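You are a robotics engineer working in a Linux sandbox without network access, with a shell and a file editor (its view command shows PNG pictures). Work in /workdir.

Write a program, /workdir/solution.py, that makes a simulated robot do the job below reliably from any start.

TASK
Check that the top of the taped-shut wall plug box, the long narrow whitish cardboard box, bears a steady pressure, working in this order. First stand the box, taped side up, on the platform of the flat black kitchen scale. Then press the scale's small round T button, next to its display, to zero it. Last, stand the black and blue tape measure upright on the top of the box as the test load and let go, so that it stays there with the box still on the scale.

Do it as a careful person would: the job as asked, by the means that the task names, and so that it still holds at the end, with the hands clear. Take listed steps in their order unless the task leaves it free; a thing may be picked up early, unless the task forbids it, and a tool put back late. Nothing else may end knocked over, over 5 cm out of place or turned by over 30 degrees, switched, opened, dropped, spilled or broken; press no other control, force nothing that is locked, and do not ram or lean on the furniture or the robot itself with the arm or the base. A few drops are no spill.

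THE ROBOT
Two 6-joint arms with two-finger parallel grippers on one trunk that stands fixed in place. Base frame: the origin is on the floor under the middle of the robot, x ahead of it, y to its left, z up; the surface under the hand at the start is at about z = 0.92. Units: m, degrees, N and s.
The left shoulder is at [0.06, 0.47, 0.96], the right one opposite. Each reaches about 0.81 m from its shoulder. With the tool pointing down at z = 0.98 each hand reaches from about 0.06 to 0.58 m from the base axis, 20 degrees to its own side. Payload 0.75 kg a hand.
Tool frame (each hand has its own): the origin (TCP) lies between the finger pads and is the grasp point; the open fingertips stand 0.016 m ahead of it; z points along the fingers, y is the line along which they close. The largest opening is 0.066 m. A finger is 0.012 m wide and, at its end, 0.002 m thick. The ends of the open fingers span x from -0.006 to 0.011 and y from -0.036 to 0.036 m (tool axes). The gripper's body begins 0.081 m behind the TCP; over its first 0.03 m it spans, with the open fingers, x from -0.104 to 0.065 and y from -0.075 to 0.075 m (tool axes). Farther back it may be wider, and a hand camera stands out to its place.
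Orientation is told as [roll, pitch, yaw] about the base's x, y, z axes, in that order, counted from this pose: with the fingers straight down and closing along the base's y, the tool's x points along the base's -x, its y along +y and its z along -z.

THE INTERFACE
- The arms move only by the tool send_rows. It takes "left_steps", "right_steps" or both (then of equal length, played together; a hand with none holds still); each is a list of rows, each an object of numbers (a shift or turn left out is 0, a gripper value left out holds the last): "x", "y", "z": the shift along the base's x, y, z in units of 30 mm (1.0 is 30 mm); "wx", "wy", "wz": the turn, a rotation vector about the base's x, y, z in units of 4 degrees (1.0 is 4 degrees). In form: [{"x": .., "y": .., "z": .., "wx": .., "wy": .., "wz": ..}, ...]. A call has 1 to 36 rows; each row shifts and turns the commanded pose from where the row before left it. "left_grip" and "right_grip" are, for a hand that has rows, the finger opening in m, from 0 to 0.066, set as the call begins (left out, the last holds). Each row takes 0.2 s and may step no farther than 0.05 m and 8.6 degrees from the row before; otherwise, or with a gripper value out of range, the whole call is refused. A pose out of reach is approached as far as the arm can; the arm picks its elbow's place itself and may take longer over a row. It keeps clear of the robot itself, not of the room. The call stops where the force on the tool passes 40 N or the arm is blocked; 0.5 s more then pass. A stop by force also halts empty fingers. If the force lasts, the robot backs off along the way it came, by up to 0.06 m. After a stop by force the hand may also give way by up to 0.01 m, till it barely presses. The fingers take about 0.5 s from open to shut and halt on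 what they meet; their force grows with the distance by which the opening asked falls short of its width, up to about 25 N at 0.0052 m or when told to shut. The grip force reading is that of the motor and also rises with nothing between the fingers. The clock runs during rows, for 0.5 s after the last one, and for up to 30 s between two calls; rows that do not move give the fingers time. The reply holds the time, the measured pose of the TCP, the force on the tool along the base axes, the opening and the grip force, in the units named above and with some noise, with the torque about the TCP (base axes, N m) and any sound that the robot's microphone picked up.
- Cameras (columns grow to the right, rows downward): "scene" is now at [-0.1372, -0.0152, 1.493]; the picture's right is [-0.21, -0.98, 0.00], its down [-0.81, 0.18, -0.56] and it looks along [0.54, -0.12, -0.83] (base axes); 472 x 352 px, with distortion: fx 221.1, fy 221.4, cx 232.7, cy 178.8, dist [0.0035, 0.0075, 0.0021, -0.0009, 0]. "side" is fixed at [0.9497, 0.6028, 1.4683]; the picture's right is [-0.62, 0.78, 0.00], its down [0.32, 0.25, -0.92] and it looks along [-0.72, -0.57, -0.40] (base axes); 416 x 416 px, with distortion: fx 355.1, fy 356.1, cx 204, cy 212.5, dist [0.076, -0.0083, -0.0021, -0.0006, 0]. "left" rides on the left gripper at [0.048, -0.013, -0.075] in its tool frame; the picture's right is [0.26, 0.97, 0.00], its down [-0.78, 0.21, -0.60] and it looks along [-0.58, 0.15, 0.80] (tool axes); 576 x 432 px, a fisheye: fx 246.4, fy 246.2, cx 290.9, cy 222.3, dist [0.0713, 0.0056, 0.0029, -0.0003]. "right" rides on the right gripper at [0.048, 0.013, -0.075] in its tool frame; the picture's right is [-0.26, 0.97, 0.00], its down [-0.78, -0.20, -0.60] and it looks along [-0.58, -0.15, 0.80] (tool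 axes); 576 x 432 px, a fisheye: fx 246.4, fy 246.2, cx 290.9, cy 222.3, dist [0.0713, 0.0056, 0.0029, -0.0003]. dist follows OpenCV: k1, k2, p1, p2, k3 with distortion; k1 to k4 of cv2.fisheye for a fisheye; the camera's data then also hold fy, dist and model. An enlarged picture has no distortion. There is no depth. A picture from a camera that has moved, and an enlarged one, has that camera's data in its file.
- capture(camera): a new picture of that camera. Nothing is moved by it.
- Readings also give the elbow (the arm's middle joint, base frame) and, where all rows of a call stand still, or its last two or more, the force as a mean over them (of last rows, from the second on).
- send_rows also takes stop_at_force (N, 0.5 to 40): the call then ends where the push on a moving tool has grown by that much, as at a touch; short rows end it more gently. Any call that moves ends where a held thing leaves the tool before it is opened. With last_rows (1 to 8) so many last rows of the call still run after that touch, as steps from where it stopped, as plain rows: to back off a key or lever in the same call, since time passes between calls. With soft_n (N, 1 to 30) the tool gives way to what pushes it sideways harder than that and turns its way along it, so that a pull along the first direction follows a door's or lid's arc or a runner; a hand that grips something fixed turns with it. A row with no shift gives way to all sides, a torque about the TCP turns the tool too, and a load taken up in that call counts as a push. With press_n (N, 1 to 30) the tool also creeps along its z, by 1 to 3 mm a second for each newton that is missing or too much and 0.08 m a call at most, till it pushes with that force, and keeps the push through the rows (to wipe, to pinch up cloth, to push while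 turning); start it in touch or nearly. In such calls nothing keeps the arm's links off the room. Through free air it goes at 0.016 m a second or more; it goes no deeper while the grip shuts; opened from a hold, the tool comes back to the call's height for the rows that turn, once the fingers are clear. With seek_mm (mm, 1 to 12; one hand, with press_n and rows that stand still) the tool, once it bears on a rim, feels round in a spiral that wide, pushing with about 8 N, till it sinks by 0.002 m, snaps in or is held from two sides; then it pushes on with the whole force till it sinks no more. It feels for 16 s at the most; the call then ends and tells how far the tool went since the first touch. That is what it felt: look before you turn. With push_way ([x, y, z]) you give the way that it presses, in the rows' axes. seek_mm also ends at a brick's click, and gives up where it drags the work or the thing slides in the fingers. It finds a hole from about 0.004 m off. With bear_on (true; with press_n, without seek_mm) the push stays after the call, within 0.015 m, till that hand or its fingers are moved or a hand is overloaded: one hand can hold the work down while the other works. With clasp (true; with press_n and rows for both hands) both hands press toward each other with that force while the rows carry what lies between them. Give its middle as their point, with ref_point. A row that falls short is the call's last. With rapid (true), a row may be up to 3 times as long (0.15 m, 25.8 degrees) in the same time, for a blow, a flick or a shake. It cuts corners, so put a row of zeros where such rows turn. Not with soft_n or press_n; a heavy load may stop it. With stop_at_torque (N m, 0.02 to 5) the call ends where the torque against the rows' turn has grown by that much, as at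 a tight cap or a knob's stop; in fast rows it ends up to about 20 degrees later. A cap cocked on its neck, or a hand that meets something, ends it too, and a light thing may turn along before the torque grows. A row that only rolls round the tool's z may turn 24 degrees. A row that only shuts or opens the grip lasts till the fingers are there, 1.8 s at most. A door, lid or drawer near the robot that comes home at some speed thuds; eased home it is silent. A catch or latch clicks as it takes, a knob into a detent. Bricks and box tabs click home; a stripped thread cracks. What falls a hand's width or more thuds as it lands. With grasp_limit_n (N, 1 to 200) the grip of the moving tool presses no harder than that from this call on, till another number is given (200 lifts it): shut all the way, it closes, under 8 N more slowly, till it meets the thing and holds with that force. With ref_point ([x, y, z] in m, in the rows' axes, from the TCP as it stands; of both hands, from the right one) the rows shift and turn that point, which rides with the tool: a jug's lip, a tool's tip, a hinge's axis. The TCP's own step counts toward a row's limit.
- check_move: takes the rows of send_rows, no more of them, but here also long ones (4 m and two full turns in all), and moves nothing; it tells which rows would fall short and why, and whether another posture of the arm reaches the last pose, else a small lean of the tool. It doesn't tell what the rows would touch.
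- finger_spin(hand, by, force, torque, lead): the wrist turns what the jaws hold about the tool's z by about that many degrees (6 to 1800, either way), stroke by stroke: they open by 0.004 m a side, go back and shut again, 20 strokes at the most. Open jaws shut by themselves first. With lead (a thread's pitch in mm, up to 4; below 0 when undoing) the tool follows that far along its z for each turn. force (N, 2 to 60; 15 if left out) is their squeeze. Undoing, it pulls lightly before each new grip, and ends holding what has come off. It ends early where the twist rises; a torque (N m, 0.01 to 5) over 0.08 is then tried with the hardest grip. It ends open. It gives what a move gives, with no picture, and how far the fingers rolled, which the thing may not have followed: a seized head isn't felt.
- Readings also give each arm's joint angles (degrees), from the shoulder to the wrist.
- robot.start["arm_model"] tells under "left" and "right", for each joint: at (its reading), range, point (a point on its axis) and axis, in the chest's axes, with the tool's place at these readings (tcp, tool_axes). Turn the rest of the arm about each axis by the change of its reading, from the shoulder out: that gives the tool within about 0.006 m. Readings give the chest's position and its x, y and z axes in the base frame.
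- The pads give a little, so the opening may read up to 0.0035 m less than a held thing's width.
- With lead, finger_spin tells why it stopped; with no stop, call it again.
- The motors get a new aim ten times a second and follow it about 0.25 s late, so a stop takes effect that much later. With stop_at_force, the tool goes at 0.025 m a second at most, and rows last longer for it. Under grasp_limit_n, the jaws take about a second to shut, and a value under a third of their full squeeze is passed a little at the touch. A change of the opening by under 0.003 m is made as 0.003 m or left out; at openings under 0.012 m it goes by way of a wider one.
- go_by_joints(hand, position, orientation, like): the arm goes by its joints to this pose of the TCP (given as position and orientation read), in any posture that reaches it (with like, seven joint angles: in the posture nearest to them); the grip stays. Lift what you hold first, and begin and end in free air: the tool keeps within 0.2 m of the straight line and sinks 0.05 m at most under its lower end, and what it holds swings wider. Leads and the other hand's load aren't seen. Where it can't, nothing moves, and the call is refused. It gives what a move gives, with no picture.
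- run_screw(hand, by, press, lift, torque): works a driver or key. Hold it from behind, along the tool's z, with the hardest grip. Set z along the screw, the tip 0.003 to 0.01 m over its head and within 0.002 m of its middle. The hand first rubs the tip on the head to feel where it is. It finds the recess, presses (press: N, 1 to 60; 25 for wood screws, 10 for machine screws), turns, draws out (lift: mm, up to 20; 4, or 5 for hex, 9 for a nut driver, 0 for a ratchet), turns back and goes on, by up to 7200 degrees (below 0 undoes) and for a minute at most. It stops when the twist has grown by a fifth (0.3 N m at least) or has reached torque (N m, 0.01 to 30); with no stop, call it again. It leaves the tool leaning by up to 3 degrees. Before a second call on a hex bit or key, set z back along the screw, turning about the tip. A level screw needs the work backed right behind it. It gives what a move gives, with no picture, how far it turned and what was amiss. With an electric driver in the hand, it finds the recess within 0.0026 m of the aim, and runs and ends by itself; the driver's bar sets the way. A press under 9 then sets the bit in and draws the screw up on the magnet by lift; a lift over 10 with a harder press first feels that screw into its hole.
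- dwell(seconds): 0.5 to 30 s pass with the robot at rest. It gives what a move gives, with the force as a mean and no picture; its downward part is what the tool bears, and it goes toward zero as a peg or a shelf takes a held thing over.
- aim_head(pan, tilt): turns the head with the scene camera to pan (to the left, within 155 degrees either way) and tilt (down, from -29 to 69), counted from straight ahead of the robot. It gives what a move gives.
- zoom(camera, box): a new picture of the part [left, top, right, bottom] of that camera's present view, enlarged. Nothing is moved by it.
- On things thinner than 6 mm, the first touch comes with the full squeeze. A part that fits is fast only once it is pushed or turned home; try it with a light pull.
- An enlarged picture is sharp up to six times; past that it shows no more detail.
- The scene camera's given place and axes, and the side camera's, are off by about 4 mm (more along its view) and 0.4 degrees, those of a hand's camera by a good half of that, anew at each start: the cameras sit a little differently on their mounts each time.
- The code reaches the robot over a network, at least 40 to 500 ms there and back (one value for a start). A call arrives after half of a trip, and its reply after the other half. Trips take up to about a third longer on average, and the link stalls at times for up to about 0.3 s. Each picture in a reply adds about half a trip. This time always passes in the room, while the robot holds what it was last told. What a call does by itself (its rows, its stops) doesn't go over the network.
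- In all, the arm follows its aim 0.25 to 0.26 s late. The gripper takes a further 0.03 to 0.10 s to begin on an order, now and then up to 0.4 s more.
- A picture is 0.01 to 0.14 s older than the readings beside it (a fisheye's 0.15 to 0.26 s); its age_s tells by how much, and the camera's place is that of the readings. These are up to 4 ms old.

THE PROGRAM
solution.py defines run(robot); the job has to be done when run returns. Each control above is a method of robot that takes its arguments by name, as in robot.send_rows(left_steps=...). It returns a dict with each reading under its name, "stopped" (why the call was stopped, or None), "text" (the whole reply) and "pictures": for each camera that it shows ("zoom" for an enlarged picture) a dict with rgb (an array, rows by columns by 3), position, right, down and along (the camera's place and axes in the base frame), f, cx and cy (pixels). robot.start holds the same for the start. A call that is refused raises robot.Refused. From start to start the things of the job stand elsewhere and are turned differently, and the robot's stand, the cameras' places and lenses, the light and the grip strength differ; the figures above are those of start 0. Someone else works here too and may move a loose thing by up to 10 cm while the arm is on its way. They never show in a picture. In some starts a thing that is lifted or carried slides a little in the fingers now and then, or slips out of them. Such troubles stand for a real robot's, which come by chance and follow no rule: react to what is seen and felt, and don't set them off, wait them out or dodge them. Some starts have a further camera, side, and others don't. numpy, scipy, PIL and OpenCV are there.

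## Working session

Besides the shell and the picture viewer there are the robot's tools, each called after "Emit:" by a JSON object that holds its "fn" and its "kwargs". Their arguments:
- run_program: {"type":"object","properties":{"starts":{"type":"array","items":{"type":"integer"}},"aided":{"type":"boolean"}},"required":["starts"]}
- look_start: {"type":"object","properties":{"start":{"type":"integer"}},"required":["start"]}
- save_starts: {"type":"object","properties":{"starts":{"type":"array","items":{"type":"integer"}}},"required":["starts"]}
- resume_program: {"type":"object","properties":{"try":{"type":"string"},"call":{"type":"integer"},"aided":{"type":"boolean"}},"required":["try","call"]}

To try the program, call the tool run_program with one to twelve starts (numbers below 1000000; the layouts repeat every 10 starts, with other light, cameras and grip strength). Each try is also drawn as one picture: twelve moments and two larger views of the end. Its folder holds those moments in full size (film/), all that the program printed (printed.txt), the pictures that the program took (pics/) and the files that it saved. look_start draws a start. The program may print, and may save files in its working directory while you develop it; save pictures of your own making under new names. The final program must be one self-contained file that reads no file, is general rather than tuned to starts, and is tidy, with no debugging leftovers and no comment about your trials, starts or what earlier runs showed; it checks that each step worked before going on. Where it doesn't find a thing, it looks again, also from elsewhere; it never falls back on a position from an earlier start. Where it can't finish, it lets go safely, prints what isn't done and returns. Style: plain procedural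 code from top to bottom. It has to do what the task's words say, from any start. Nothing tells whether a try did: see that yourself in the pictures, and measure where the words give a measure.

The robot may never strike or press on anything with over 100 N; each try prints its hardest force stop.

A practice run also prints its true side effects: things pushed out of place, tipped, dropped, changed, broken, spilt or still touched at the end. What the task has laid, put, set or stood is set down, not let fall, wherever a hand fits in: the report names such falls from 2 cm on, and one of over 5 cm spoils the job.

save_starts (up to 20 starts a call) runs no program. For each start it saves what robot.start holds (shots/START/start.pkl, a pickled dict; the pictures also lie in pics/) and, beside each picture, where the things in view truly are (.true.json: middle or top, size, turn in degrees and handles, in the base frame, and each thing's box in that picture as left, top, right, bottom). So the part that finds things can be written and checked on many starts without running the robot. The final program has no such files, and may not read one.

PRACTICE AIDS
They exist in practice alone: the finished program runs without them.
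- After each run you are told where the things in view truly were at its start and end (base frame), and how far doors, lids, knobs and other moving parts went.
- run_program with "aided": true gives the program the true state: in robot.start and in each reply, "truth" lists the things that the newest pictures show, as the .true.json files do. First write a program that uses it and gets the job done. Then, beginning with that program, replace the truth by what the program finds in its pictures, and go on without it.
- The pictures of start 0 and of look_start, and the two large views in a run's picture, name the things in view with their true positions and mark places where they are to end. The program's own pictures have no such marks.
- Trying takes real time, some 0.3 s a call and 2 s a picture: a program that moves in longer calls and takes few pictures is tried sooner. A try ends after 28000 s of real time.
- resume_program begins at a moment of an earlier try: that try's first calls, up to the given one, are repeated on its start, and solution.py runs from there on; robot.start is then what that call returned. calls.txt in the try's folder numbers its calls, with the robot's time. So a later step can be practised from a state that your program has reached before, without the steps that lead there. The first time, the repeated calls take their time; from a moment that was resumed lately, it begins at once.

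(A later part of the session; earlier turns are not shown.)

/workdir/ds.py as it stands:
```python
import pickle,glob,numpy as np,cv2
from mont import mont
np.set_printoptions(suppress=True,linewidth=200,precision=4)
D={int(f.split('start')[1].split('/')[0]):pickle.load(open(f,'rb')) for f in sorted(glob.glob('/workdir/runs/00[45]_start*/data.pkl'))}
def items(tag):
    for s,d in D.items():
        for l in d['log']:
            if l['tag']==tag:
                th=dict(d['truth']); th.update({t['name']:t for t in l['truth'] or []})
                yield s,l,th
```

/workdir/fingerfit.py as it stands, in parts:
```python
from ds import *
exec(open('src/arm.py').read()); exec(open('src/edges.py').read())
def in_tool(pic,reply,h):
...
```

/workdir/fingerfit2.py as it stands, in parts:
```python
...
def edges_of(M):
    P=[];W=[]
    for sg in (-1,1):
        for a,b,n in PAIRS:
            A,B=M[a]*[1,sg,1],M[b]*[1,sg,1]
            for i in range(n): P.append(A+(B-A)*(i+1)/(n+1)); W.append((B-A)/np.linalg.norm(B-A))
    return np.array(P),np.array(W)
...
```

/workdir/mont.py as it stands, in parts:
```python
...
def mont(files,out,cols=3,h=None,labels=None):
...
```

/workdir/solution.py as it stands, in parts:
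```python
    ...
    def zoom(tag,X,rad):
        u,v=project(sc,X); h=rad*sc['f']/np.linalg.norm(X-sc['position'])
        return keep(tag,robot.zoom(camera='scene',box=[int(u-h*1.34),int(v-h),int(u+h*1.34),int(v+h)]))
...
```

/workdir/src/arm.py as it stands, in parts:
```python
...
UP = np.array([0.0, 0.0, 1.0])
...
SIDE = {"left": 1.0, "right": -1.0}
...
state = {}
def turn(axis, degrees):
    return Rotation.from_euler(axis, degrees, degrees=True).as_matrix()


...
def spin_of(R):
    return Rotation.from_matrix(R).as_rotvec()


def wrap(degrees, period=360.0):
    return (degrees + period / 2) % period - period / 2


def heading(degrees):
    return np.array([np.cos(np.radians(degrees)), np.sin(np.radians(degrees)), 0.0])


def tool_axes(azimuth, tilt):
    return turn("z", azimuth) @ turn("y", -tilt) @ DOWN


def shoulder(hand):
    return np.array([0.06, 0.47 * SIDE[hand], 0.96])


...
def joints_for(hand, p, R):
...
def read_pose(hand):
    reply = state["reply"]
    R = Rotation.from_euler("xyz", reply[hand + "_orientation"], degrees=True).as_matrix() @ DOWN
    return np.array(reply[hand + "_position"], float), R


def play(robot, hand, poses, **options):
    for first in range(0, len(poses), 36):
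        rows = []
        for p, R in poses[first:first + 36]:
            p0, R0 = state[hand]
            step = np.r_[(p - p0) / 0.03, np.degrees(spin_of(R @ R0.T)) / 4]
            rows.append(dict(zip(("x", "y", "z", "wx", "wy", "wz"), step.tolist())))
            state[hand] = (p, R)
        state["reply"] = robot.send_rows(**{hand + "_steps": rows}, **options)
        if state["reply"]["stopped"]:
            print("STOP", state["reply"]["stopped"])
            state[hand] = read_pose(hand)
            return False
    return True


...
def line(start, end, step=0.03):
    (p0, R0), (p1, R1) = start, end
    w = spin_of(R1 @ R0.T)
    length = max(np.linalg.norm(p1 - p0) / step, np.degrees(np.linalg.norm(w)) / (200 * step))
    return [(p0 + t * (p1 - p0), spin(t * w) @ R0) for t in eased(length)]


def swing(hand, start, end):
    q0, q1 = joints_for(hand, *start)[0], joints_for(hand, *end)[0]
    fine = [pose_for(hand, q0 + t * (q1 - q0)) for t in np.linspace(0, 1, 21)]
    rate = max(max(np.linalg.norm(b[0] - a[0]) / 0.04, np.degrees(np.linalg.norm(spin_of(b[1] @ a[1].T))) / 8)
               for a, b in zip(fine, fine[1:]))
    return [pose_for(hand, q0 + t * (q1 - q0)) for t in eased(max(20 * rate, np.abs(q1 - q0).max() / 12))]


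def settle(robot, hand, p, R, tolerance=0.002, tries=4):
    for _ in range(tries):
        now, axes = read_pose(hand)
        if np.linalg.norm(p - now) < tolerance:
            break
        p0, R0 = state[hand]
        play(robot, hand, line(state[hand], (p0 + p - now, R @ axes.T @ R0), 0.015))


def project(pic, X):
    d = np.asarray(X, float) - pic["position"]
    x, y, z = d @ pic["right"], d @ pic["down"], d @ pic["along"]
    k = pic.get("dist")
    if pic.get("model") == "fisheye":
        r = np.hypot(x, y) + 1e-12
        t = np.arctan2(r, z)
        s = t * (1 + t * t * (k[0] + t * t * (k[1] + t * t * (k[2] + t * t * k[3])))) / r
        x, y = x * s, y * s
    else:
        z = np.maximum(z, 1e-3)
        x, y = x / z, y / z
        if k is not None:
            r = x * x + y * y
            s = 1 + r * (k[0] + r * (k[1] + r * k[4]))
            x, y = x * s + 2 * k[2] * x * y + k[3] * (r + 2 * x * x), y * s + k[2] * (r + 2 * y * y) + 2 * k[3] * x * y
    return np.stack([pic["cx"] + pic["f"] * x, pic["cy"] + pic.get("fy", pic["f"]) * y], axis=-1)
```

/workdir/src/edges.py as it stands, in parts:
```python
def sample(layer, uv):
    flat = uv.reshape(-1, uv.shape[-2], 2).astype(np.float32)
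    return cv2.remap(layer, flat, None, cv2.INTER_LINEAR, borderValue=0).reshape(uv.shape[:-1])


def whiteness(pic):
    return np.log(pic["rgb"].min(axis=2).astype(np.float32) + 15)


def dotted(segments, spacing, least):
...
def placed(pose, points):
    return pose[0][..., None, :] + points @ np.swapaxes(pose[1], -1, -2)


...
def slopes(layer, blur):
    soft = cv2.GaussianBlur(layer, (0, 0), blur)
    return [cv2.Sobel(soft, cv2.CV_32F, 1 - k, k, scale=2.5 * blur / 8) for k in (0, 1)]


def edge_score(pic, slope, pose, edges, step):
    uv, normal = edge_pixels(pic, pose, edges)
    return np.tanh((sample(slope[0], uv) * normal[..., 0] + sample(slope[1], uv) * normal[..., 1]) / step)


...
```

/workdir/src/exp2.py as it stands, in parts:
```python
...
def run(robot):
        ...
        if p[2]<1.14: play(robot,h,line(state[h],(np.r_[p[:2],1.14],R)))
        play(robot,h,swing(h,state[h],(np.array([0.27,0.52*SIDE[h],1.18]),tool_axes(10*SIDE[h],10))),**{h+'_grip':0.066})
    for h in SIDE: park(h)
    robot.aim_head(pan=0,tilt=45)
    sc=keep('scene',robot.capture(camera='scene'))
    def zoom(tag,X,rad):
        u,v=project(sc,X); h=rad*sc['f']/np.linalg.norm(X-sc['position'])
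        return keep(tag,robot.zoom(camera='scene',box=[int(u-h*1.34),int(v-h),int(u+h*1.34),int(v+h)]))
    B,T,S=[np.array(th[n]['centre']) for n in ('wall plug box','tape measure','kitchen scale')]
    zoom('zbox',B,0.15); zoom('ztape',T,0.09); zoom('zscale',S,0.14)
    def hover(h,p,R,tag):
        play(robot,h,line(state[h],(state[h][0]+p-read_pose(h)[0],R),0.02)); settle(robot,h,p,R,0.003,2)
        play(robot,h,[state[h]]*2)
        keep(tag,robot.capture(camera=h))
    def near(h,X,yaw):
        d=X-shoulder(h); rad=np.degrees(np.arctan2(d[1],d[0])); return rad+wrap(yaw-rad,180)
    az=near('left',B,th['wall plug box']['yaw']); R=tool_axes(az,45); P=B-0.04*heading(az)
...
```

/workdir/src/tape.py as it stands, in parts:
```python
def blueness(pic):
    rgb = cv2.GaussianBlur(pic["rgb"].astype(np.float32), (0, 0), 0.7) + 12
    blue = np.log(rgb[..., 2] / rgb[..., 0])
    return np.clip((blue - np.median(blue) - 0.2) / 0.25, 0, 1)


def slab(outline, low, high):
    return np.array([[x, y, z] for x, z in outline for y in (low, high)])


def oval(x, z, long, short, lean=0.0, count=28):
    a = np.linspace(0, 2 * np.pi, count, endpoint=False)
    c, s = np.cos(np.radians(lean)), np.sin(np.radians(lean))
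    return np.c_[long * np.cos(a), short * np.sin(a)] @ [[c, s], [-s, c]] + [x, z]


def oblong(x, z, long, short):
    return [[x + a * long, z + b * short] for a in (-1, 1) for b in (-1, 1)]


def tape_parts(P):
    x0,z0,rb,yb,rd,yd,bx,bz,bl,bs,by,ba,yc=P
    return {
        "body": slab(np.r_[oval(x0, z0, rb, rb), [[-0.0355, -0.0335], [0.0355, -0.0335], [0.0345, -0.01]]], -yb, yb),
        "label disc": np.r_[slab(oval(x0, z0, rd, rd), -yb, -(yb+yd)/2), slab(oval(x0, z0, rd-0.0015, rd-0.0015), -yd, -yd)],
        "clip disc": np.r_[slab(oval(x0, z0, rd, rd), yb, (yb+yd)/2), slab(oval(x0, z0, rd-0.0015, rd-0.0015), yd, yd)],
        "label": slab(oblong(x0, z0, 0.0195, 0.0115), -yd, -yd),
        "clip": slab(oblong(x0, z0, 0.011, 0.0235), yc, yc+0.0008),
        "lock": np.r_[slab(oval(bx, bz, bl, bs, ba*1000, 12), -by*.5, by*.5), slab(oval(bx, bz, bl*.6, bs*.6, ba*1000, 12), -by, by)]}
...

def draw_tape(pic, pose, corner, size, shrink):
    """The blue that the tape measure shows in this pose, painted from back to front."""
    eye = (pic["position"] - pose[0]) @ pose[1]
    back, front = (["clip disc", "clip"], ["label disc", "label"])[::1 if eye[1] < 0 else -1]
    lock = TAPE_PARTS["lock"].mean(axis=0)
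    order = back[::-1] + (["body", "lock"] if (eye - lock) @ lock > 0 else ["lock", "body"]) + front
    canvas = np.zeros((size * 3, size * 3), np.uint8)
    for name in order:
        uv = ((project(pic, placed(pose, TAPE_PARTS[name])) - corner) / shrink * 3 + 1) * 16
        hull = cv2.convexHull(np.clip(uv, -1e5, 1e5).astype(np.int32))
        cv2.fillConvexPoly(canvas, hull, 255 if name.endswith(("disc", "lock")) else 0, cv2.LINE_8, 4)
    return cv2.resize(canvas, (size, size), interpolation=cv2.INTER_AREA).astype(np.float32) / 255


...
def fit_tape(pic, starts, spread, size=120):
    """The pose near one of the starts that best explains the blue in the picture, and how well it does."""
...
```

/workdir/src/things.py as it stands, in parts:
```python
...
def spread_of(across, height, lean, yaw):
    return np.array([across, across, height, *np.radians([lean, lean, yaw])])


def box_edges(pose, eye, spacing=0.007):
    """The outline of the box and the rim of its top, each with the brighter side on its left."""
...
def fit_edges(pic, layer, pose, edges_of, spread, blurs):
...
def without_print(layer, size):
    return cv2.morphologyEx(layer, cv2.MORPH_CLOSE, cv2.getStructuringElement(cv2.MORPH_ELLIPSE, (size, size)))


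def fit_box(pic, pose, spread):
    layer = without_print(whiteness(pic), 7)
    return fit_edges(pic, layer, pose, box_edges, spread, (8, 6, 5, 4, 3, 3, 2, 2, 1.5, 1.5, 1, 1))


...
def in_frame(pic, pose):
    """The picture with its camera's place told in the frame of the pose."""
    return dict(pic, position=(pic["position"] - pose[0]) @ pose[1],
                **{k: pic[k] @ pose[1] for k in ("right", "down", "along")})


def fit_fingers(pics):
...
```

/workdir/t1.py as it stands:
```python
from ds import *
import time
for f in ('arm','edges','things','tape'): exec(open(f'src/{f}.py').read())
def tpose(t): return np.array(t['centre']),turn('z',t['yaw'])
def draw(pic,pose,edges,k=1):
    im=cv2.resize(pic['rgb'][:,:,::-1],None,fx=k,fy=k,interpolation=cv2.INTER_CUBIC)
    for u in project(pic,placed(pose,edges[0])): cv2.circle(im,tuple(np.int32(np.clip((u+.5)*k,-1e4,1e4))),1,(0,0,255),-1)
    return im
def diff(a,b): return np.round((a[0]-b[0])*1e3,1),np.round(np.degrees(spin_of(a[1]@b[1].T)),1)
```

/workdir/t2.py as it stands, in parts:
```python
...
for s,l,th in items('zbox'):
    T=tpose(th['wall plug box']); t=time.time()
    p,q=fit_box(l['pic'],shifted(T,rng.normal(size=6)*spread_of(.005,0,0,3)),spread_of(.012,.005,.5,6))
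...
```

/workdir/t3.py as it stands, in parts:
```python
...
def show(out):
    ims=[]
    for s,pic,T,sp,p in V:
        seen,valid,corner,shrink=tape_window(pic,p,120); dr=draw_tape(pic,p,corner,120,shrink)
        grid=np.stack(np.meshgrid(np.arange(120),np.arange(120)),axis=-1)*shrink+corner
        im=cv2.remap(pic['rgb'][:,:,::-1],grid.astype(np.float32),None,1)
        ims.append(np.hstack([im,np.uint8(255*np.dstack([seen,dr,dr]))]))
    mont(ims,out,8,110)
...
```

```bash
cd /workdir
python3 - <<'E'
s=open('src/tape.py').read()
a=s.index('def tape_parts'); b=s.index('def draw_tape')
s=s[:a]+'''def disc(side):
    rim, face = oval(-0.002, -0.001, 0.0267, 0.0267), oval(-0.002, -0.001, 0.0252, 0.0252)
    return np.r_[slab(rim, 0.016 * side, 0.0176 * side), slab(face, 0.0192 * side, 0.0192 * side)]


TAPE_PARTS = {
    "body": slab(np.r_[oval(-0.002, -0.001, 0.033, 0.033), [[-0.0355, -0.0335], [0.0355, -0.0335], [0.0345, -0.01]]],
                 -0.016, 0.016),
    "label disc": disc(-1),
    "clip disc": disc(1),
    "label": slab(oblong(-0.002, -0.001, 0.0195, 0.0115), -0.0192, -0.0192),
    "clip": slab(oblong(-0.002, -0.001, 0.011, 0.0235), 0.019, 0.0198),
    "lock": np.r_[slab(oval(0.0213, 0.0259, 0.0095, 0.0028, -35, 12), -0.0036, 0.0036),
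                  slab(oval(0.0213, 0.0259, 0.0057, 0.0017, -35, 12), -0.0072, 0.0072)]}


'''+s[b:]
open('src/tape.py','w').write(s)
s=open('src/edges.py').read()
s=s.replace('''    return np.log(pic["rgb"].min(axis=2).astype(np.float32) + 15)''','''    rgb = pic["rgb"].astype(np.float32)
    least = rgb.min(axis=2)
    warmth = cv2.GaussianBlur(rgb[..., 0] - rgb[..., 2], (0, 0), 0.8)
    return np.log(np.maximum(least - 0.8 * np.maximum(warmth - 0.08 * least, 0), 0.5 * least) + 15)''')
open('src/edges.py','w').write(s)
E
cat > src/scale.py <<'E'


DISPLAY = np.array([-0.0865, 0.0, 0.0])
BUTTON = np.array([-0.086, -0.0553, 0.003])
PAN = np.array([0.018, 0.0, 0.0])


def frame_of(centre, long, short):
    ring = [centre + [a * long, b * short, 0] for a, b in ((-1, -1), (1, -1), (1, 1), (-1, 1))]
    return [(ring[i - 1], ring[i]) for i in range(4)]


def panel_edges(pose=None, eye=None):
    """The display's frame and the letter T on the button, in the frame of the scale's top."""
    letter = [(BUTTON + a, BUTTON + b) for a, b in (
        ([0.0045, -0.004, 0], [0.0045, 0.004, 0]), ([-0.005, -0.001, 0], [0.003, -0.001, 0]),
        ([0.003, 0.001, 0], [-0.005, 0.001, 0]))]
    return dotted(frame_of(DISPLAY, 0.0125, 0.0305) + letter, 0.003, 6)


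def scale_edges(pose=None, eye=None):
    rim = [([-0.09, -0.085, -0.002], [0.09, -0.085, -0.002]), ([0.11, -0.065, -0.001], [0.11, 0.065, -0.001]),
           ([0.09, 0.085, -0.002], [-0.09, 0.085, -0.002])]
    return dotted(frame_of(DISPLAY, 0.0125, 0.0305) + [edge[::-1] for edge in rim], 0.006, 8)


def fit_scale(pic, pose, spread):
    return fit_edges(pic, without_print(whiteness(pic), 5), pose, scale_edges, spread, (6, 5, 4, 3, 2, 2, 1.5, 1))


def fit_panel(pic, pose, spread):
    return fit_edges(pic, whiteness(pic), pose, panel_edges, spread, (12, 10, 8, 6, 4, 3, 2, 2, 1.5, 1.5, 1, 1))


def display_text(pic, scale):
    """'zero' or 'load' as the display shows, or None where it can't be read."""
    grid = np.stack(np.meshgrid(np.linspace(0.0105, -0.0105, 43), np.linspace(0.0285, -0.0285, 115), [0.0], indexing="ij"), -1)
    grey = sample(pic["rgb"][..., 1].astype(np.float32), project(pic, placed(scale, DISPLAY + grid[:, :, 0])))
    paper = without_print(grey, 15)
    if paper.min() < 0.45 * paper.max():
        return None
    ink = grey < 0.62 * paper
    labels, count = ndimage.label(ink.sum(axis=0) >= 3)
    glyphs = [ink[:, part[0]] for part in ndimage.find_objects(labels)]
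    if not glyphs or not 40 < ink.sum() < 0.5 * ink.size:
        return None
    holes, count = ndimage.label(ndimage.binary_fill_holes(glyphs[0]) & ~glyphs[0])
    tall = [part[0].stop - part[0].start for part in ndimage.find_objects(holes)]
    span = np.ptp(np.flatnonzero(labels))
    return "zero" if span < 68 and max(tall, default=0) >= 16 else "load"
E
cat > src/find.py <<'E'


def upright(x, y, z, yaw):
    return np.array([x, y, z], float), turn("z", yaw)


def yaw_of(pose):
    return np.degrees(np.arctan2(pose[1][1, 0], pose[1][0, 0]))


def bench_grid(z, step):
    return np.stack(np.meshgrid(np.arange(0.2, 0.7, step), np.arange(-0.6, 0.6, step), [z], indexing="ij"), -1)[:, :, 0]


def strongest(places, value, count, apart):
    """The indices of the highest values whose places lie apart."""
    value, best = value.copy(), []
    while len(best) < count and value.max() > -np.inf:
        best.append(int(value.argmax()))
        value[np.linalg.norm(places - places[best[-1]], axis=1) < apart] = -np.inf
    return best


def best_turned(pic, layer, places, axes, edges_of):
    """Poses out of these places and turns whose edges show best in the picture."""
    slope, poses, value = slopes(layer, 1.6), [], []
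    for place in places:
        for R in axes:
            poses.append((place, R))
            value.append(edge_score(pic, slope, poses[-1], edges_of(poses[-1], pic["position"]), 0.6).mean())
    return [poses[k] for k in strongest(np.array([p[0] for p in poses]), np.array(value), 3, 0.04)]


def box_guesses(pic):
    layer = without_print(whiteness(pic), 3)
    slope, grid = slopes(layer, 2.0), bench_grid(BENCH + BOX[2] / 2, 0.008)
    bright = sample(layer, project(pic, grid))
    places, poses, value = grid[bright > np.median(bright) + 0.25], [], []
    cells = np.round(places[:, :2] / 0.08)
    for cell in np.unique(cells, axis=0):
        near = places[(cells == cell).all(axis=1)]
        for yaw in range(0, 180, 8):
            edges = box_edges((near.mean(axis=0), turn("z", yaw)), pic["position"])
            score = edge_score(pic, slope, (near, turn("z", yaw)), (edges[0][::3], edges[1][::3]), 0.6).mean(axis=1)
            poses.append((near[score.argmax()], turn("z", yaw)))
            value.append(score.max())
    return [poses[k] for k in strongest(np.array([p[0] for p in poses]), np.array(value), 3, 0.06)] if poses else []


def scale_guesses(pic):
    layer = whiteness(pic)
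    grid = bench_grid(BENCH + SCALE_HEIGHT, 0.004)
    view = sample(layer, project(pic, grid))
    spot = cv2.GaussianBlur(view, (0, 0), 2.5) - ndimage.percentile_filter(view, 70, size=21)
    slope, poses, value = slopes(without_print(layer, 3), 1.2), [], []
    for k in strongest(grid.reshape(-1, 3), spot.ravel(), 12, 0.04):
        near = grid.reshape(-1, 3)[k] + np.mgrid[-0.012:0.0121:0.004, -0.012:0.0121:0.004, 0:1].reshape(3, -1).T
        for yaw in range(0, 360, 5):
            R = turn("z", yaw)
            score = edge_score(pic, slope, (near - R @ DISPLAY, R), scale_edges(), 0.5).mean(axis=1)
            poses.append((near[score.argmax()] - R @ DISPLAY, R))
            value.append(score.max())
    return [poses[k] for k in strongest(np.array([p[0] for p in poses]), np.array(value), 3, 0.04)]


def tape_guesses(pic):
    grid = bench_grid(BENCH + 0.04, 0.004)
    blue = cv2.GaussianBlur(sample(blueness(pic), project(pic, grid)), (0, 0), 5).ravel()
    places = grid.reshape(-1, 3)
    return [upright(*places[k][:2], BENCH + 0.0335, 0) for k in strongest(places, blue, 4, 0.07) if blue[k] > 0.004]
E
sed -i "s/'things','tape')/'things','tape','scale','find')/" t1.py
cat > t4.py <<'E'
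from t1 import *
for s,l,th in items('scene'):
    pic=l['pic']; th=D[s]['truth']; t=time.time()
    B=tpose(th['wall plug box']); S=(np.array(th['kitchen scale']['centre'])+[0,0,.009],np.eye(3)); T=tpose(th['tape measure'])
    g=box_guesses(pic); t1=time.time(); o=f"{s} box {np.round((g[0][0]-B[0])[:2]*1e3)} {wrap(yaw_of(g[0])-yaw_of(B),180):.0f}"
    g=scale_guesses(pic); t2=time.time(); o+=f" scale {np.round((g[0][0]-S[0])[:2]*1e3)} {yaw_of(g[0]):.0f}"
    z=[x for x in D[s]['log'] if x['tag']=='zscale'][0]['pic']; p,q=fit_scale(z,g[0],spread_of(.008,.005,.5,3)); o+=f" fit {diff(p,S)} {q:.2f} {display_text(z,p)}".replace('array','')
    g=tape_guesses(pic); o+=f" tape {[int(np.linalg.norm(a[0]-T[0])*1e3) for a in g]}"
    z=[x for x in D[s]['log'] if x['tag']=='ztape'][0]['pic']; t3=time.time()
    p,q=fit_tape(z,[(g[0][0],turn('z',y)) for y in range(0,360,20)],spread_of(.01,.004,.5,12)); o+=f" {diff(p,T)[1][2]} {q:.2f} t {t1-t:.1f} {t2-t1:.1f} {time.time()-t3:.1f}"
    print(o)
ims=[]
for s,d in D.items():
    th=d['truth']; S=(np.array(th['kitchen scale']['centre'])+[0,0,.009],np.eye(3))
    L=[l for l in d['log'] if l['tag']=='htape']; state['reply']=L[0]['reply']; tool=read_pose('right')
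    F,q=fit_fingers([in_frame(L[0]['pic'],tool)]); o=str(s)
    for l in [l for l in d['log'] if l['tag']=='hbutton']:
        state['reply']=l['reply']; tool=read_pose('right')
        pic=in_frame(in_frame(l['pic'],tool),F); pic=in_frame(pic,(-tool[0]@tool[1],tool[1].T))
        p,q=fit_panel(pic,S,spread_of(.014,.012,3,3)); o+=f" | {np.round((placed(p,BUTTON[None])[0]-S[0]-BUTTON)*1e3,1)} {diff(p,S)[1]} {q:.2f} {display_text(pic,p)}"
        ims.append(draw(pic,p,panel_edges(),2)[:400,300:900])
    print(o)
mont(ims[:12],'v/a.png',4,260)
E
python3 t4.py
```

```text
1 box [5. 2.] -5 scale [ 4. -8.] -5 fit (([-1.4, -7.3,  3.2]), ([-0.4,  0.3, -0.2])) 0.97 zero tape [19, 283, 307, 53] 0.5 0.97 t 0.9 1.8 1.1
6 box [ 0. 13.] -4 scale [2. 2.] -5 fit (([ 3.1,  1.2, -4.7]), ([-0.2,  0.3,  0. ])) 0.86 zero tape [32] -1.4 0.96 t 0.8 1.3 0.8
10 box [9. 0.] 1 scale [4. 0.] -5 fit (([ 8.5, -1.4, -5.9]), ([-0.5,  0.2, -0.4])) 0.94 zero tape [416, 23, 443, 399] -4.0 0.00 t 0.3 1.4 0.3
12 box [4. 2.] -2 scale [0. 0.] -5 fit (([ 2. , -0.5, -5.4]), ([-0.5,  0.3, -0.2])) 0.99 zero tape [392, 26, 432, 353] -39.0 0.00 t 0.4 1.1 0.3
13 box [-1.  4.] 1 scale [1. 0.] 0 fit (([-1.2, -1.8, -0.4]), ([-0.1,  0.3, -0.1])) 0.98 zero tape [382, 406, 371, 21] 38.0 0.00 t 0.5 1.1 0.3
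14 box [ 3. -3.] 4 scale [ 1. -4.] 0 fit (([ 0. , -6.5,  3.3]), ([-0.4,  0.2,  0.1])) 0.99 zero tape [404, 2, 429, 390] -178.0 0.00 t 0.5 1.1 0.3
15 box [ 9. 13.] 2 scale [ 5. 12.] 0 fit (([ 7.6,  7.4, -2.9]), ([ 0. , -0.4,  0.1])) 0.83 zero tape [382, 4, 366, 410] -178.0 0.00 t 0.6 1.6 0.5
17 box [11.  0.] 3 scale [16.  4.] 5 fit (([15.3,  2.8, -1.2]), ([-0.2, -0.2,  0.5])) 0.97 zero tape [5, 72, 69] 0.9 0.97 t 0.9 1.7 0.7
18 box [-1.  1.] -2 scale [-7.  0.] 0 fit (([-1.3, -4.3, -6.5]), ([-0.2,  0.4, -0.3])) 0.92 zero tape [284, 24, 322, 257] 122.0 0.00 t 0.4 1.2 0.3
19 box [1. 6.] 1 scale [ 1. 12.] 0 fit (([ 6.3,  5.4, -6.2]), ([-0.5,  0.1,  0.1])) 0.98 zero tape [338, 350, 346, 14] 40.0 0.00 t 0.5 1.1 0.3
1 | [ 3.1 -3.1 -4.2] [-1.4 -0.1  0.2] 1.00 zero | [ 2.2 -0.8 -3.3] [-1.6 -0.1  0.5] 1.00 zero
6 | [ 2.3 -9.  -6.2] [-1.9  1.1  2. ] 1.00 zero | [ 3.4 -7.4 -5.7] [-2.2  1.3  1.9] 1.00 zero
10 | [-0.7  1.4 -1.1] [ 3.   1.6 -1.2] 1.00 zero | [ 0.3 -1.1  0. ] [ 2.6  1.9 -1.5] 1.00 zero
12 | [ 3.1 -2.9 -1.5] [-1.  -0.4  2.3] 1.00 zero | [ 1.9 -1.4 -0.5] [-1.3 -0.5  2.3] 0.99 zero
13 | [ 3.9 -6.8 -6.1] [-1.2  1.   1.2] 1.00 zero | [ 5.  -5.9 -5.6] [-1.5  1.3  1. ] 1.00 zero
14 | [-2.1  2.1 -0.1] [ 1.6  0.6 -2.1] 0.93 zero | [-0.7  2.1 -0.7] [ 1.7  0.8 -2.1] 0.93 zero
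15 | [  5.5 -13.7  -8.6] [-1.9  2.1  1.4] 1.00 None | [  7.5 -12.5  -8.1] [-2.1  2.1  1.2] 1.00 zero
17 | [ 7.4  2.4 -1.8] [-4.8 -4.5  3. ] 0.99 zero | [ 1.3  7.1 -1.5] [-5.  -4.2  3.7] 1.00 zero
18 | [ 0.6  2.3 -1. ] [ 1.4  0.5 -0.1] 1.00 zero | [0.4 1.3 0.2] [ 1.2  0.4 -0.2] 1.00 zero
19 | [  0.3 -11.7  -6. ] [-1.8  1.4  3.7] 1.00 zero | [  2.4 -11.2  -5.3] [-2.2  1.9  3.2] 1.00 zero
```

View /workdir/v/a.png

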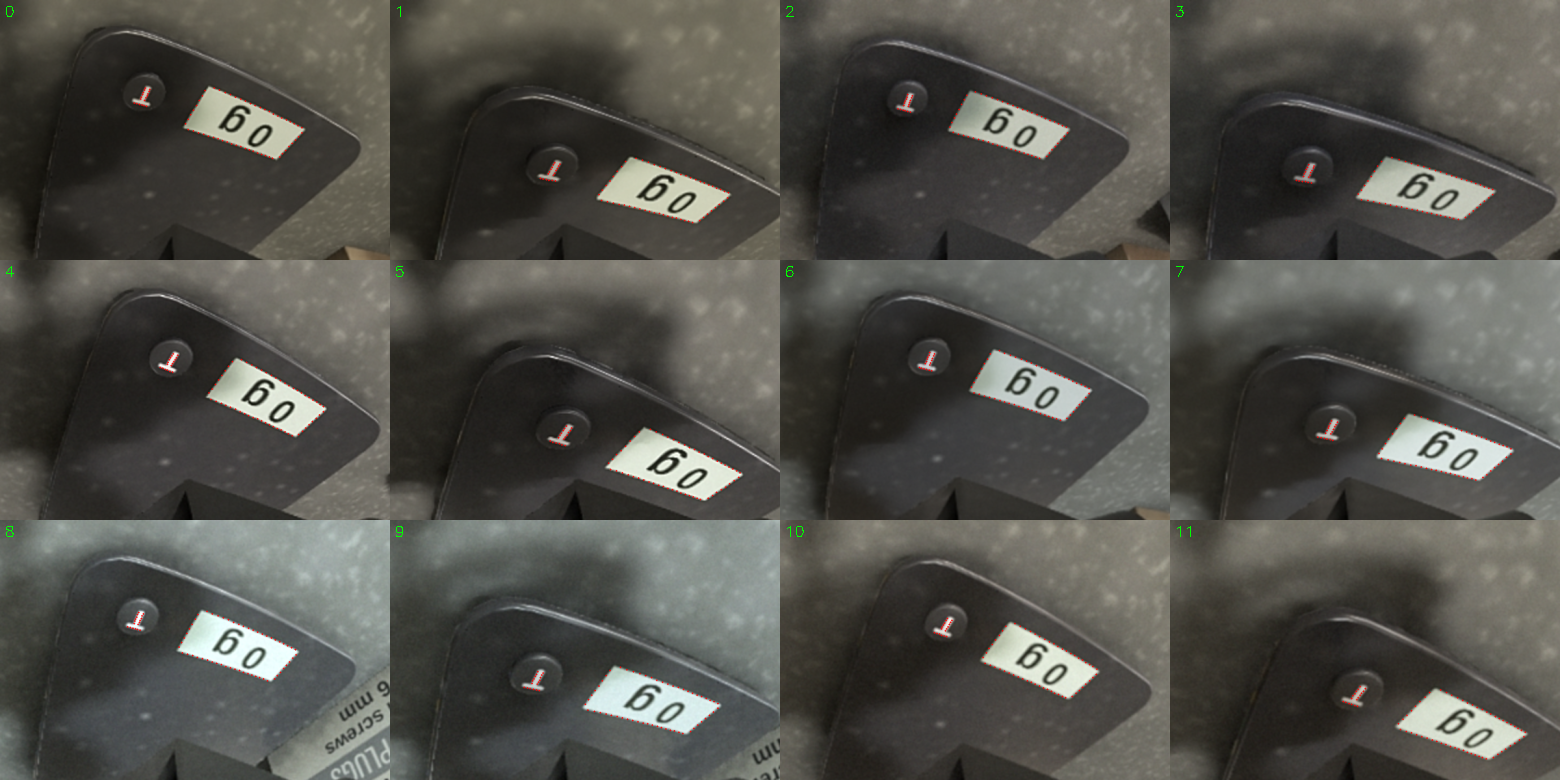

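```bash
cd /workdir
python3 - <<'E'
s=open('src/find.py').read()
s=s.replace('''    return [upright(*places[k][:2], BENCH + 0.0335, 0) for k in strongest(places, blue, 4, 0.07) if blue[k] > 0.004]''','''    spots = [places[k] for k in strongest(places, blue, 7, 0.07) if blue[k] > 0.004]
    return [upright(x, y, BENCH + 0.0335, 0) for x, y, _ in sorted(spots, key=lambda spot: spot[0])]''')
a=s.index('def best_turned'); b=s.index('def box_guesses'); s=s[:a]+s[b:]
open('src/find.py','w').write(s)
s=open('src/arm.py').read()
a=s.index('def settle'); b=s.index('def project')
s=s[:a]+'''def nudge(robot, hand, goal, step=0.015, **options):
    """Shift the command by what the measured pose lacks of the goal."""
    (p, R), (p0, R0) = read_pose(hand), state[hand]
    return play(robot, hand, line(state[hand], (p0 + goal[0] - p, goal[1] @ R.T @ R0), step), **options)


def settle(robot, hand, goal, tolerance=0.002, tries=3, step=0.015):
    for _ in range(tries):
        if not nudge(robot, hand, goal, step):
            return False
        if np.linalg.norm(goal[0] - read_pose(hand)[0]) < tolerance:
            break
    return True


def grip(robot, hand, width, rows=4, **options):
    play(robot, hand, [state[hand]] * rows, **{hand + "_grip": width}, **options)
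    return state["reply"][hand + "_grip_width"]


def chained(outer, inner):
    return outer[0] + outer[1] @ inner[0], outer[1] @ inner[1]


def inverse(pose):
    return -pose[0] @ pose[1], pose[1].T


def raised(pose, height):
    return pose[0] + height * UP, pose[1]


def park(robot, hand):
    rest = np.array([0.27, 0.52 * SIDE[hand], 1.18]), tool_axes(10 * SIDE[hand], 10)
    if np.linalg.norm(state[hand][0] - rest[0]) > 0.01:
        play(robot, hand, swing(hand, state[hand], rest), **{hand + "_grip": 0.066})


'''+s[b:]
s=s.replace('print("STOP", state["reply"]["stopped"])','dev("STOP", state["reply"]["stopped"])  #DEV')
open('src/arm.py','w').write(s)
E
cat > src/look.py <<'E'


def close_up(robot, point, radius):
    scene = state["scene"]
    height, width = scene["rgb"].shape[:2]
    half = min(radius * scene["f"] / np.linalg.norm(point - scene["position"]), height / 2 - 1) * np.array([width / height, 1])
    middle = np.clip(project(scene, point), half, [width, height] - half)
    return robot.zoom(camera="scene", box=np.r_[middle - half, middle + half].round().astype(int).tolist())["pictures"]["zoom"]


def hand_view(robot, hand):
    """A picture from the hand, its camera placed as the fingers in it show."""
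    state["reply"] = robot.dwell(seconds=0.5)
    tool = read_pose(hand)
    pic = in_frame(robot.capture(camera=hand)["pictures"][hand], tool)
    views = state.setdefault((hand, "views"), [])
    if state["reply"][hand + "_grip_width"] > 0.0655 and len(views) < 3:
        views.append(pic)
        state[hand, "fingers"], share = fit_fingers(views)
        dev("fingers", hand, state[hand, "fingers"][0] * 1e3, share)  #DEV
    return in_frame(in_frame(pic, state[hand, "fingers"]), inverse(tool))


def check_box(robot, guess):
    pose, share = fit_box(close_up(robot, guess[0], 0.15), guess, spread_of(0.012, 0.006, 0.6, 6))
    dev("box", pose, share)  #DEV
    return pose if share > 0.7 else None


def check_scale(robot, guess):
    pose, share = fit_scale(close_up(robot, guess[0], 0.14), guess, spread_of(0.008, 0.006, 0.5, 4))
    dev("scale", pose, share)  #DEV
    return pose if share > 0.6 else None


def check_tape(robot, guess):
    starts = [(guess[0], turn("z", yaw)) for yaw in range(0, 360, 20)]
    pose, match = fit_tape(close_up(robot, guess[0], 0.09), starts, spread_of(0.012, 0.005, 0.6, 12))
    dev("tape", pose, match)  #DEV
    return pose if match > 0.85 else None


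def find(robot, guesses_of, check):
    for pan, tilt in ((0, 45), (22, 50), (-22, 50), (0, 38)):
        if state.get("head") != (pan, tilt):
            state["head"], state["reply"] = (pan, tilt), robot.aim_head(pan=pan, tilt=tilt)
        state["scene"] = robot.capture(camera="scene")["pictures"]["scene"]
        for guess in guesses_of(state["scene"]):
            pose = check(robot, guess)
            if pose:
                return pose
    return None


def read_display(robot, scale):
    pic = close_up(robot, placed(scale, DISPLAY[None])[0], 0.09)
    pose, share = fit_edges(pic, whiteness(pic), scale, panel_edges, spread_of(0.002, 0.001, 0.2, 0.5), (3, 2, 1))
    return display_text(pic, pose) if share > 0.6 else None
E
cat > src/dev.py <<'E'


import pickle, os
LOG = []
def fmt(a):
    if isinstance(a, tuple) and len(a) == 2 and np.shape(a[1]) == (3, 3):
        e = Rotation.from_matrix(a[1]).as_euler('xyz', degrees=True)
        return f"<{np.round(a[0], 4).tolist()} {np.round(e, 1).tolist()}>"
    if isinstance(a, np.ndarray): return str(np.round(a, 1).tolist())
    if isinstance(a, (float, np.floating)): return f"{a:.4g}"
    return str(a)
def dev(*a):
    with open('log.txt', 'a') as f: f.write(f"[{state.get('n',0)} {state['reply']['time']}] " + ' '.join(map(fmt, a)) + '\n')
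class Spy:
    def __init__(s, r): s.r = r; s.start = r.start; s.Refused = r.Refused
    def __getattr__(s, name):
        def call(**k):
            out = getattr(s.r, name)(**k); state['n'] = state.get('n', 0) + 1
            if out.get('truth'): state.setdefault('truth', {}).update({t['name']: t for t in out['truth']})
            LOG.append((state['n'], name, {a: b for a, b in k.items() if 'steps' not in a}, {a: b for a, b in out.items() if a not in ('pictures',)}, {h: state.get(h) for h in SIDE}, {h: state.get((h, 'fingers')) for h in SIDE}))
            return out
        return call
def true(name):
    t = state.get('truth', {}).get({'box': 'wall plug box', 'tape': 'tape measure'}[name])
    return t and f"TRUE {t['centre']} yaw {t['yaw']} tilt {t['tilt']} z {t['foot_top_z']}"
_run = run
def run(robot):
    try: _run(Spy(robot))
    finally: pickle.dump(LOG, open('calls.pkl', 'wb'))
E
cat > build.py <<'E'
import sys,re
final='final' in sys.argv
parts=['arm','edges','things','tape','scale','find','look','plan','job']
alt=[a for a in sys.argv[1:] if a!='final']
s=''.join(open(f'/workdir/src/{p}.py').read() for p in parts+alt)
if final: s=''.join(l for l in s.splitlines(True) if not l.rstrip().endswith('#DEV'))
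else: s+=open('/workdir/src/dev.py').read()
compile(s,'solution.py','exec')
open('/workdir/solution.py','w').write(s)
print(len(s.splitlines()),'lines')
E
cat > src/plan.py <<'E'


def strain(hand, pose):
    """How near the pose is to the arm's limits; over 1 is out of bounds."""
    (_, upper, _, roll, bend, twist), reach = joints_for(hand, *pose)
    return max((reach - 0.5) / 0.085, (0.3 - reach) / 0.1, (40 - bend) / 28, (bend - 90) / 28,
               (abs(roll) - 100) / 60, (abs(twist) - 100) / 60, (upper - 110) / 40, 0)


def bearing(hand, point):
    d = point - shoulder(hand)
    return np.degrees(np.arctan2(d[1], d[0]))


def level(pose, height):
    return upright(*pose[0][:2], height, yaw_of(pose))
E
cat > src/job.py <<'E'


def run(robot):
    state["reply"] = robot.start
    for hand in SIDE:
        state[hand] = read_pose(hand)
        park(robot, hand)
    scale = find(robot, scale_guesses, check_scale)
    box = find(robot, box_guesses, check_box)
    hand = "left"
    pan = placed(scale, PAN[None])[0]
    beta = min(bearing(hand, pan), -45)
    goal = upright(*pan[:2], BENCH + SCALE_HEIGHT + 0.045, beta)
    for tilt in range(30, 56, 5):
        hold = np.array([-0.04, 0, 0.023]), tool_axes(0, tilt)
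        if strain(hand, raised(chained(goal, hold), 0.03)) < 1:
            break
    radial = bearing(hand, box[0])
    box = upright(*box[0][:2], BENCH + 0.045, radial + wrap(yaw_of(box) - radial, 180))
    dev("tilt", tilt, "beta", beta)
    stand = lambda back, up: chained(box, (hold[0] + [-back, 0, up], hold[1]))
    play(robot, hand, swing(hand, state[hand], stand(0.04, 0.15)))
    spread = spread_of(0.014, 0.012, 3, 3)
    for back, up in ((0.04, 0.11), (0.015, 0.075), (0, 0.052), (0, 0.042), (0, 0.042), (0, 0.042), (0, 0.030), (0, 0.015), (0, 0)):
        nudge(robot, hand, stand(back, up))
        if up > 0.02:
            box, share = fit_box(hand_view(robot, hand), box, spread)
        spread = spread_of(0.003, 0.003, 1, 1)
        rel = chained(inverse(box), read_pose(hand))
        dev("up", up, (rel[0] - hold[0]) * 1e3, np.degrees(spin_of(rel[1] @ hold[1].T)), share, true("box"), state["reply"][hand + "_ft_force"])
    close_up(robot, box[0] + 0.02 * UP, 0.14)
    dev("grip", grip(robot, hand, 0.0, 7, grasp_limit_n=FORCE), state["reply"][hand + "_grasp_force"])
    hold = chained(inverse(box), read_pose(hand))
    hand_view(robot, hand)
    settle(robot, hand, raised(read_pose(hand), 0.04), 0.004, 2, 0.008)
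    hand_view(robot, hand)
    def held():
        guess = chained(read_pose(hand), inverse(hold))
        pose, share = fit_box(close_up(robot, guess[0], 0.17), guess, spread_of(0.015, 0.015, 4, 4))
        dev("held", pose, share, "guess", guess, true("box"), state["reply"][hand + "_grip_width"], state["reply"][hand + "_ft_force"])
        return pose
    held()
    via = upright(*(goal[0] - 0.19 * heading(beta))[:2], BENCH + 0.045 + 0.045, beta)
    settle(robot, hand, chained(via, hold), 0.004, 2)
    goal = upright(*pan[:2], pan[2] + 0.045, beta)
    for up in (0.03, 0.025, 0.012):
        now = held()
        settle(robot, hand, chained(chained(raised(goal, up), inverse(now)), read_pose(hand)), 0.003, 2)
    held()
    for k in range(7):
        play(robot, hand, line(state[hand], raised(state[hand], -0.004)))
        dev(read_display(robot, scale), read_pose(hand), state["reply"][hand + "_ft_force"], true("box"))
    hand_view(robot, hand)
    grip(robot, hand, 0.066)
    p, R = state[hand]
    play(robot, hand, line(state[hand], (p + 0.05 * UP - 0.04 * heading(beta), R), 0.01))
    dev(read_display(robot, scale), true("box"))
    park(robot, hand)
    dev(read_display(robot, scale), true("box"))
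FORCE = 200
E
python3 build.py
```

```text
694 lines
```

Emit:
{"fn": "run_program", "kwargs": {"starts": [0], "aided": true}}

```text
start 0: the program ran to its end; ended at 90 s after 72 calls; force stops 0; side effects: none; picture: runs/006_start0/film.png
truly, at the start (base frame, m): wall plug box middle [0.335, 0.104, 0.965], turned 167.0 degrees; kitchen scale pan top [0.548, -0.1, 0.938], turned -90.0 degrees; kitchen scale tare button middle [0.444, -0.155, 0.939], slid to -0.0 (shut 0.0, open 0.002); tape measure middle [0.3, -0.288, 0.953], turned 4.0 degrees; left batten screw middle [0.576, 0.39, 0.975], slid to 0.0 (shut 0.0, open 0.022); kitchen scale middle [0.53, -0.1, 0.929], turned -90.0 degrees; screw batten middle [0.58, 0.28, 0.942], turned -88.0 degrees; driver bit middle [0.715, 0.51, 1.134], turned to 0.0 degrees (shut 0.0, open 360.0); dented board middle [0.59, -0.42, 0.929], turned -89.0 degrees
truly, at the end (base frame, m): wall plug box middle [0.542, -0.102, 0.983], turned 131.0 degrees; kitchen scale pan top [0.548, -0.1, 0.938], turned -90.0 degrees; kitchen scale tare button middle [0.444, -0.155, 0.939], slid to -0.0 (shut 0.0, open 0.002); tape measure middle [0.3, -0.288, 0.953], turned 4.0 degrees; left batten screw middle [0.576, 0.39, 0.975], slid to 0.0 (shut 0.0, open 0.022); sanding block middle [0.55, -0.67, 0.936], turned -5.0 degrees; dented board middle [0.59, -0.42, 0.929], turned -89.0 degrees; driver bit middle [0.715, 0.51, 1.134], turned to 0.0 degrees (shut 0.0, open 360.0)
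truly, parts that move: kitchen scale tare button slides from 0 (shut) to 2 (open) mm: -0 at the start, -0 to -0 on the way, -0 at the end; left batten screw slides from 0 (shut) to 22 (open) mm: 0 at the start, 0 to 0 on the way, 0 at the end; driver bit turns from 0 (shut) to 360 (open) degrees: 0 at the start, 0 to 0 on the way, 0 at the end; right batten screw slides from 0 (shut) to 22 (open) mm: 0 at the start, 0 to 0 on the way, 0 at the end; middle batten screw slides from 0 (shut) to 22 (open) mm: 22 at the start, 22 to 22 on the way, 22 at the end
```

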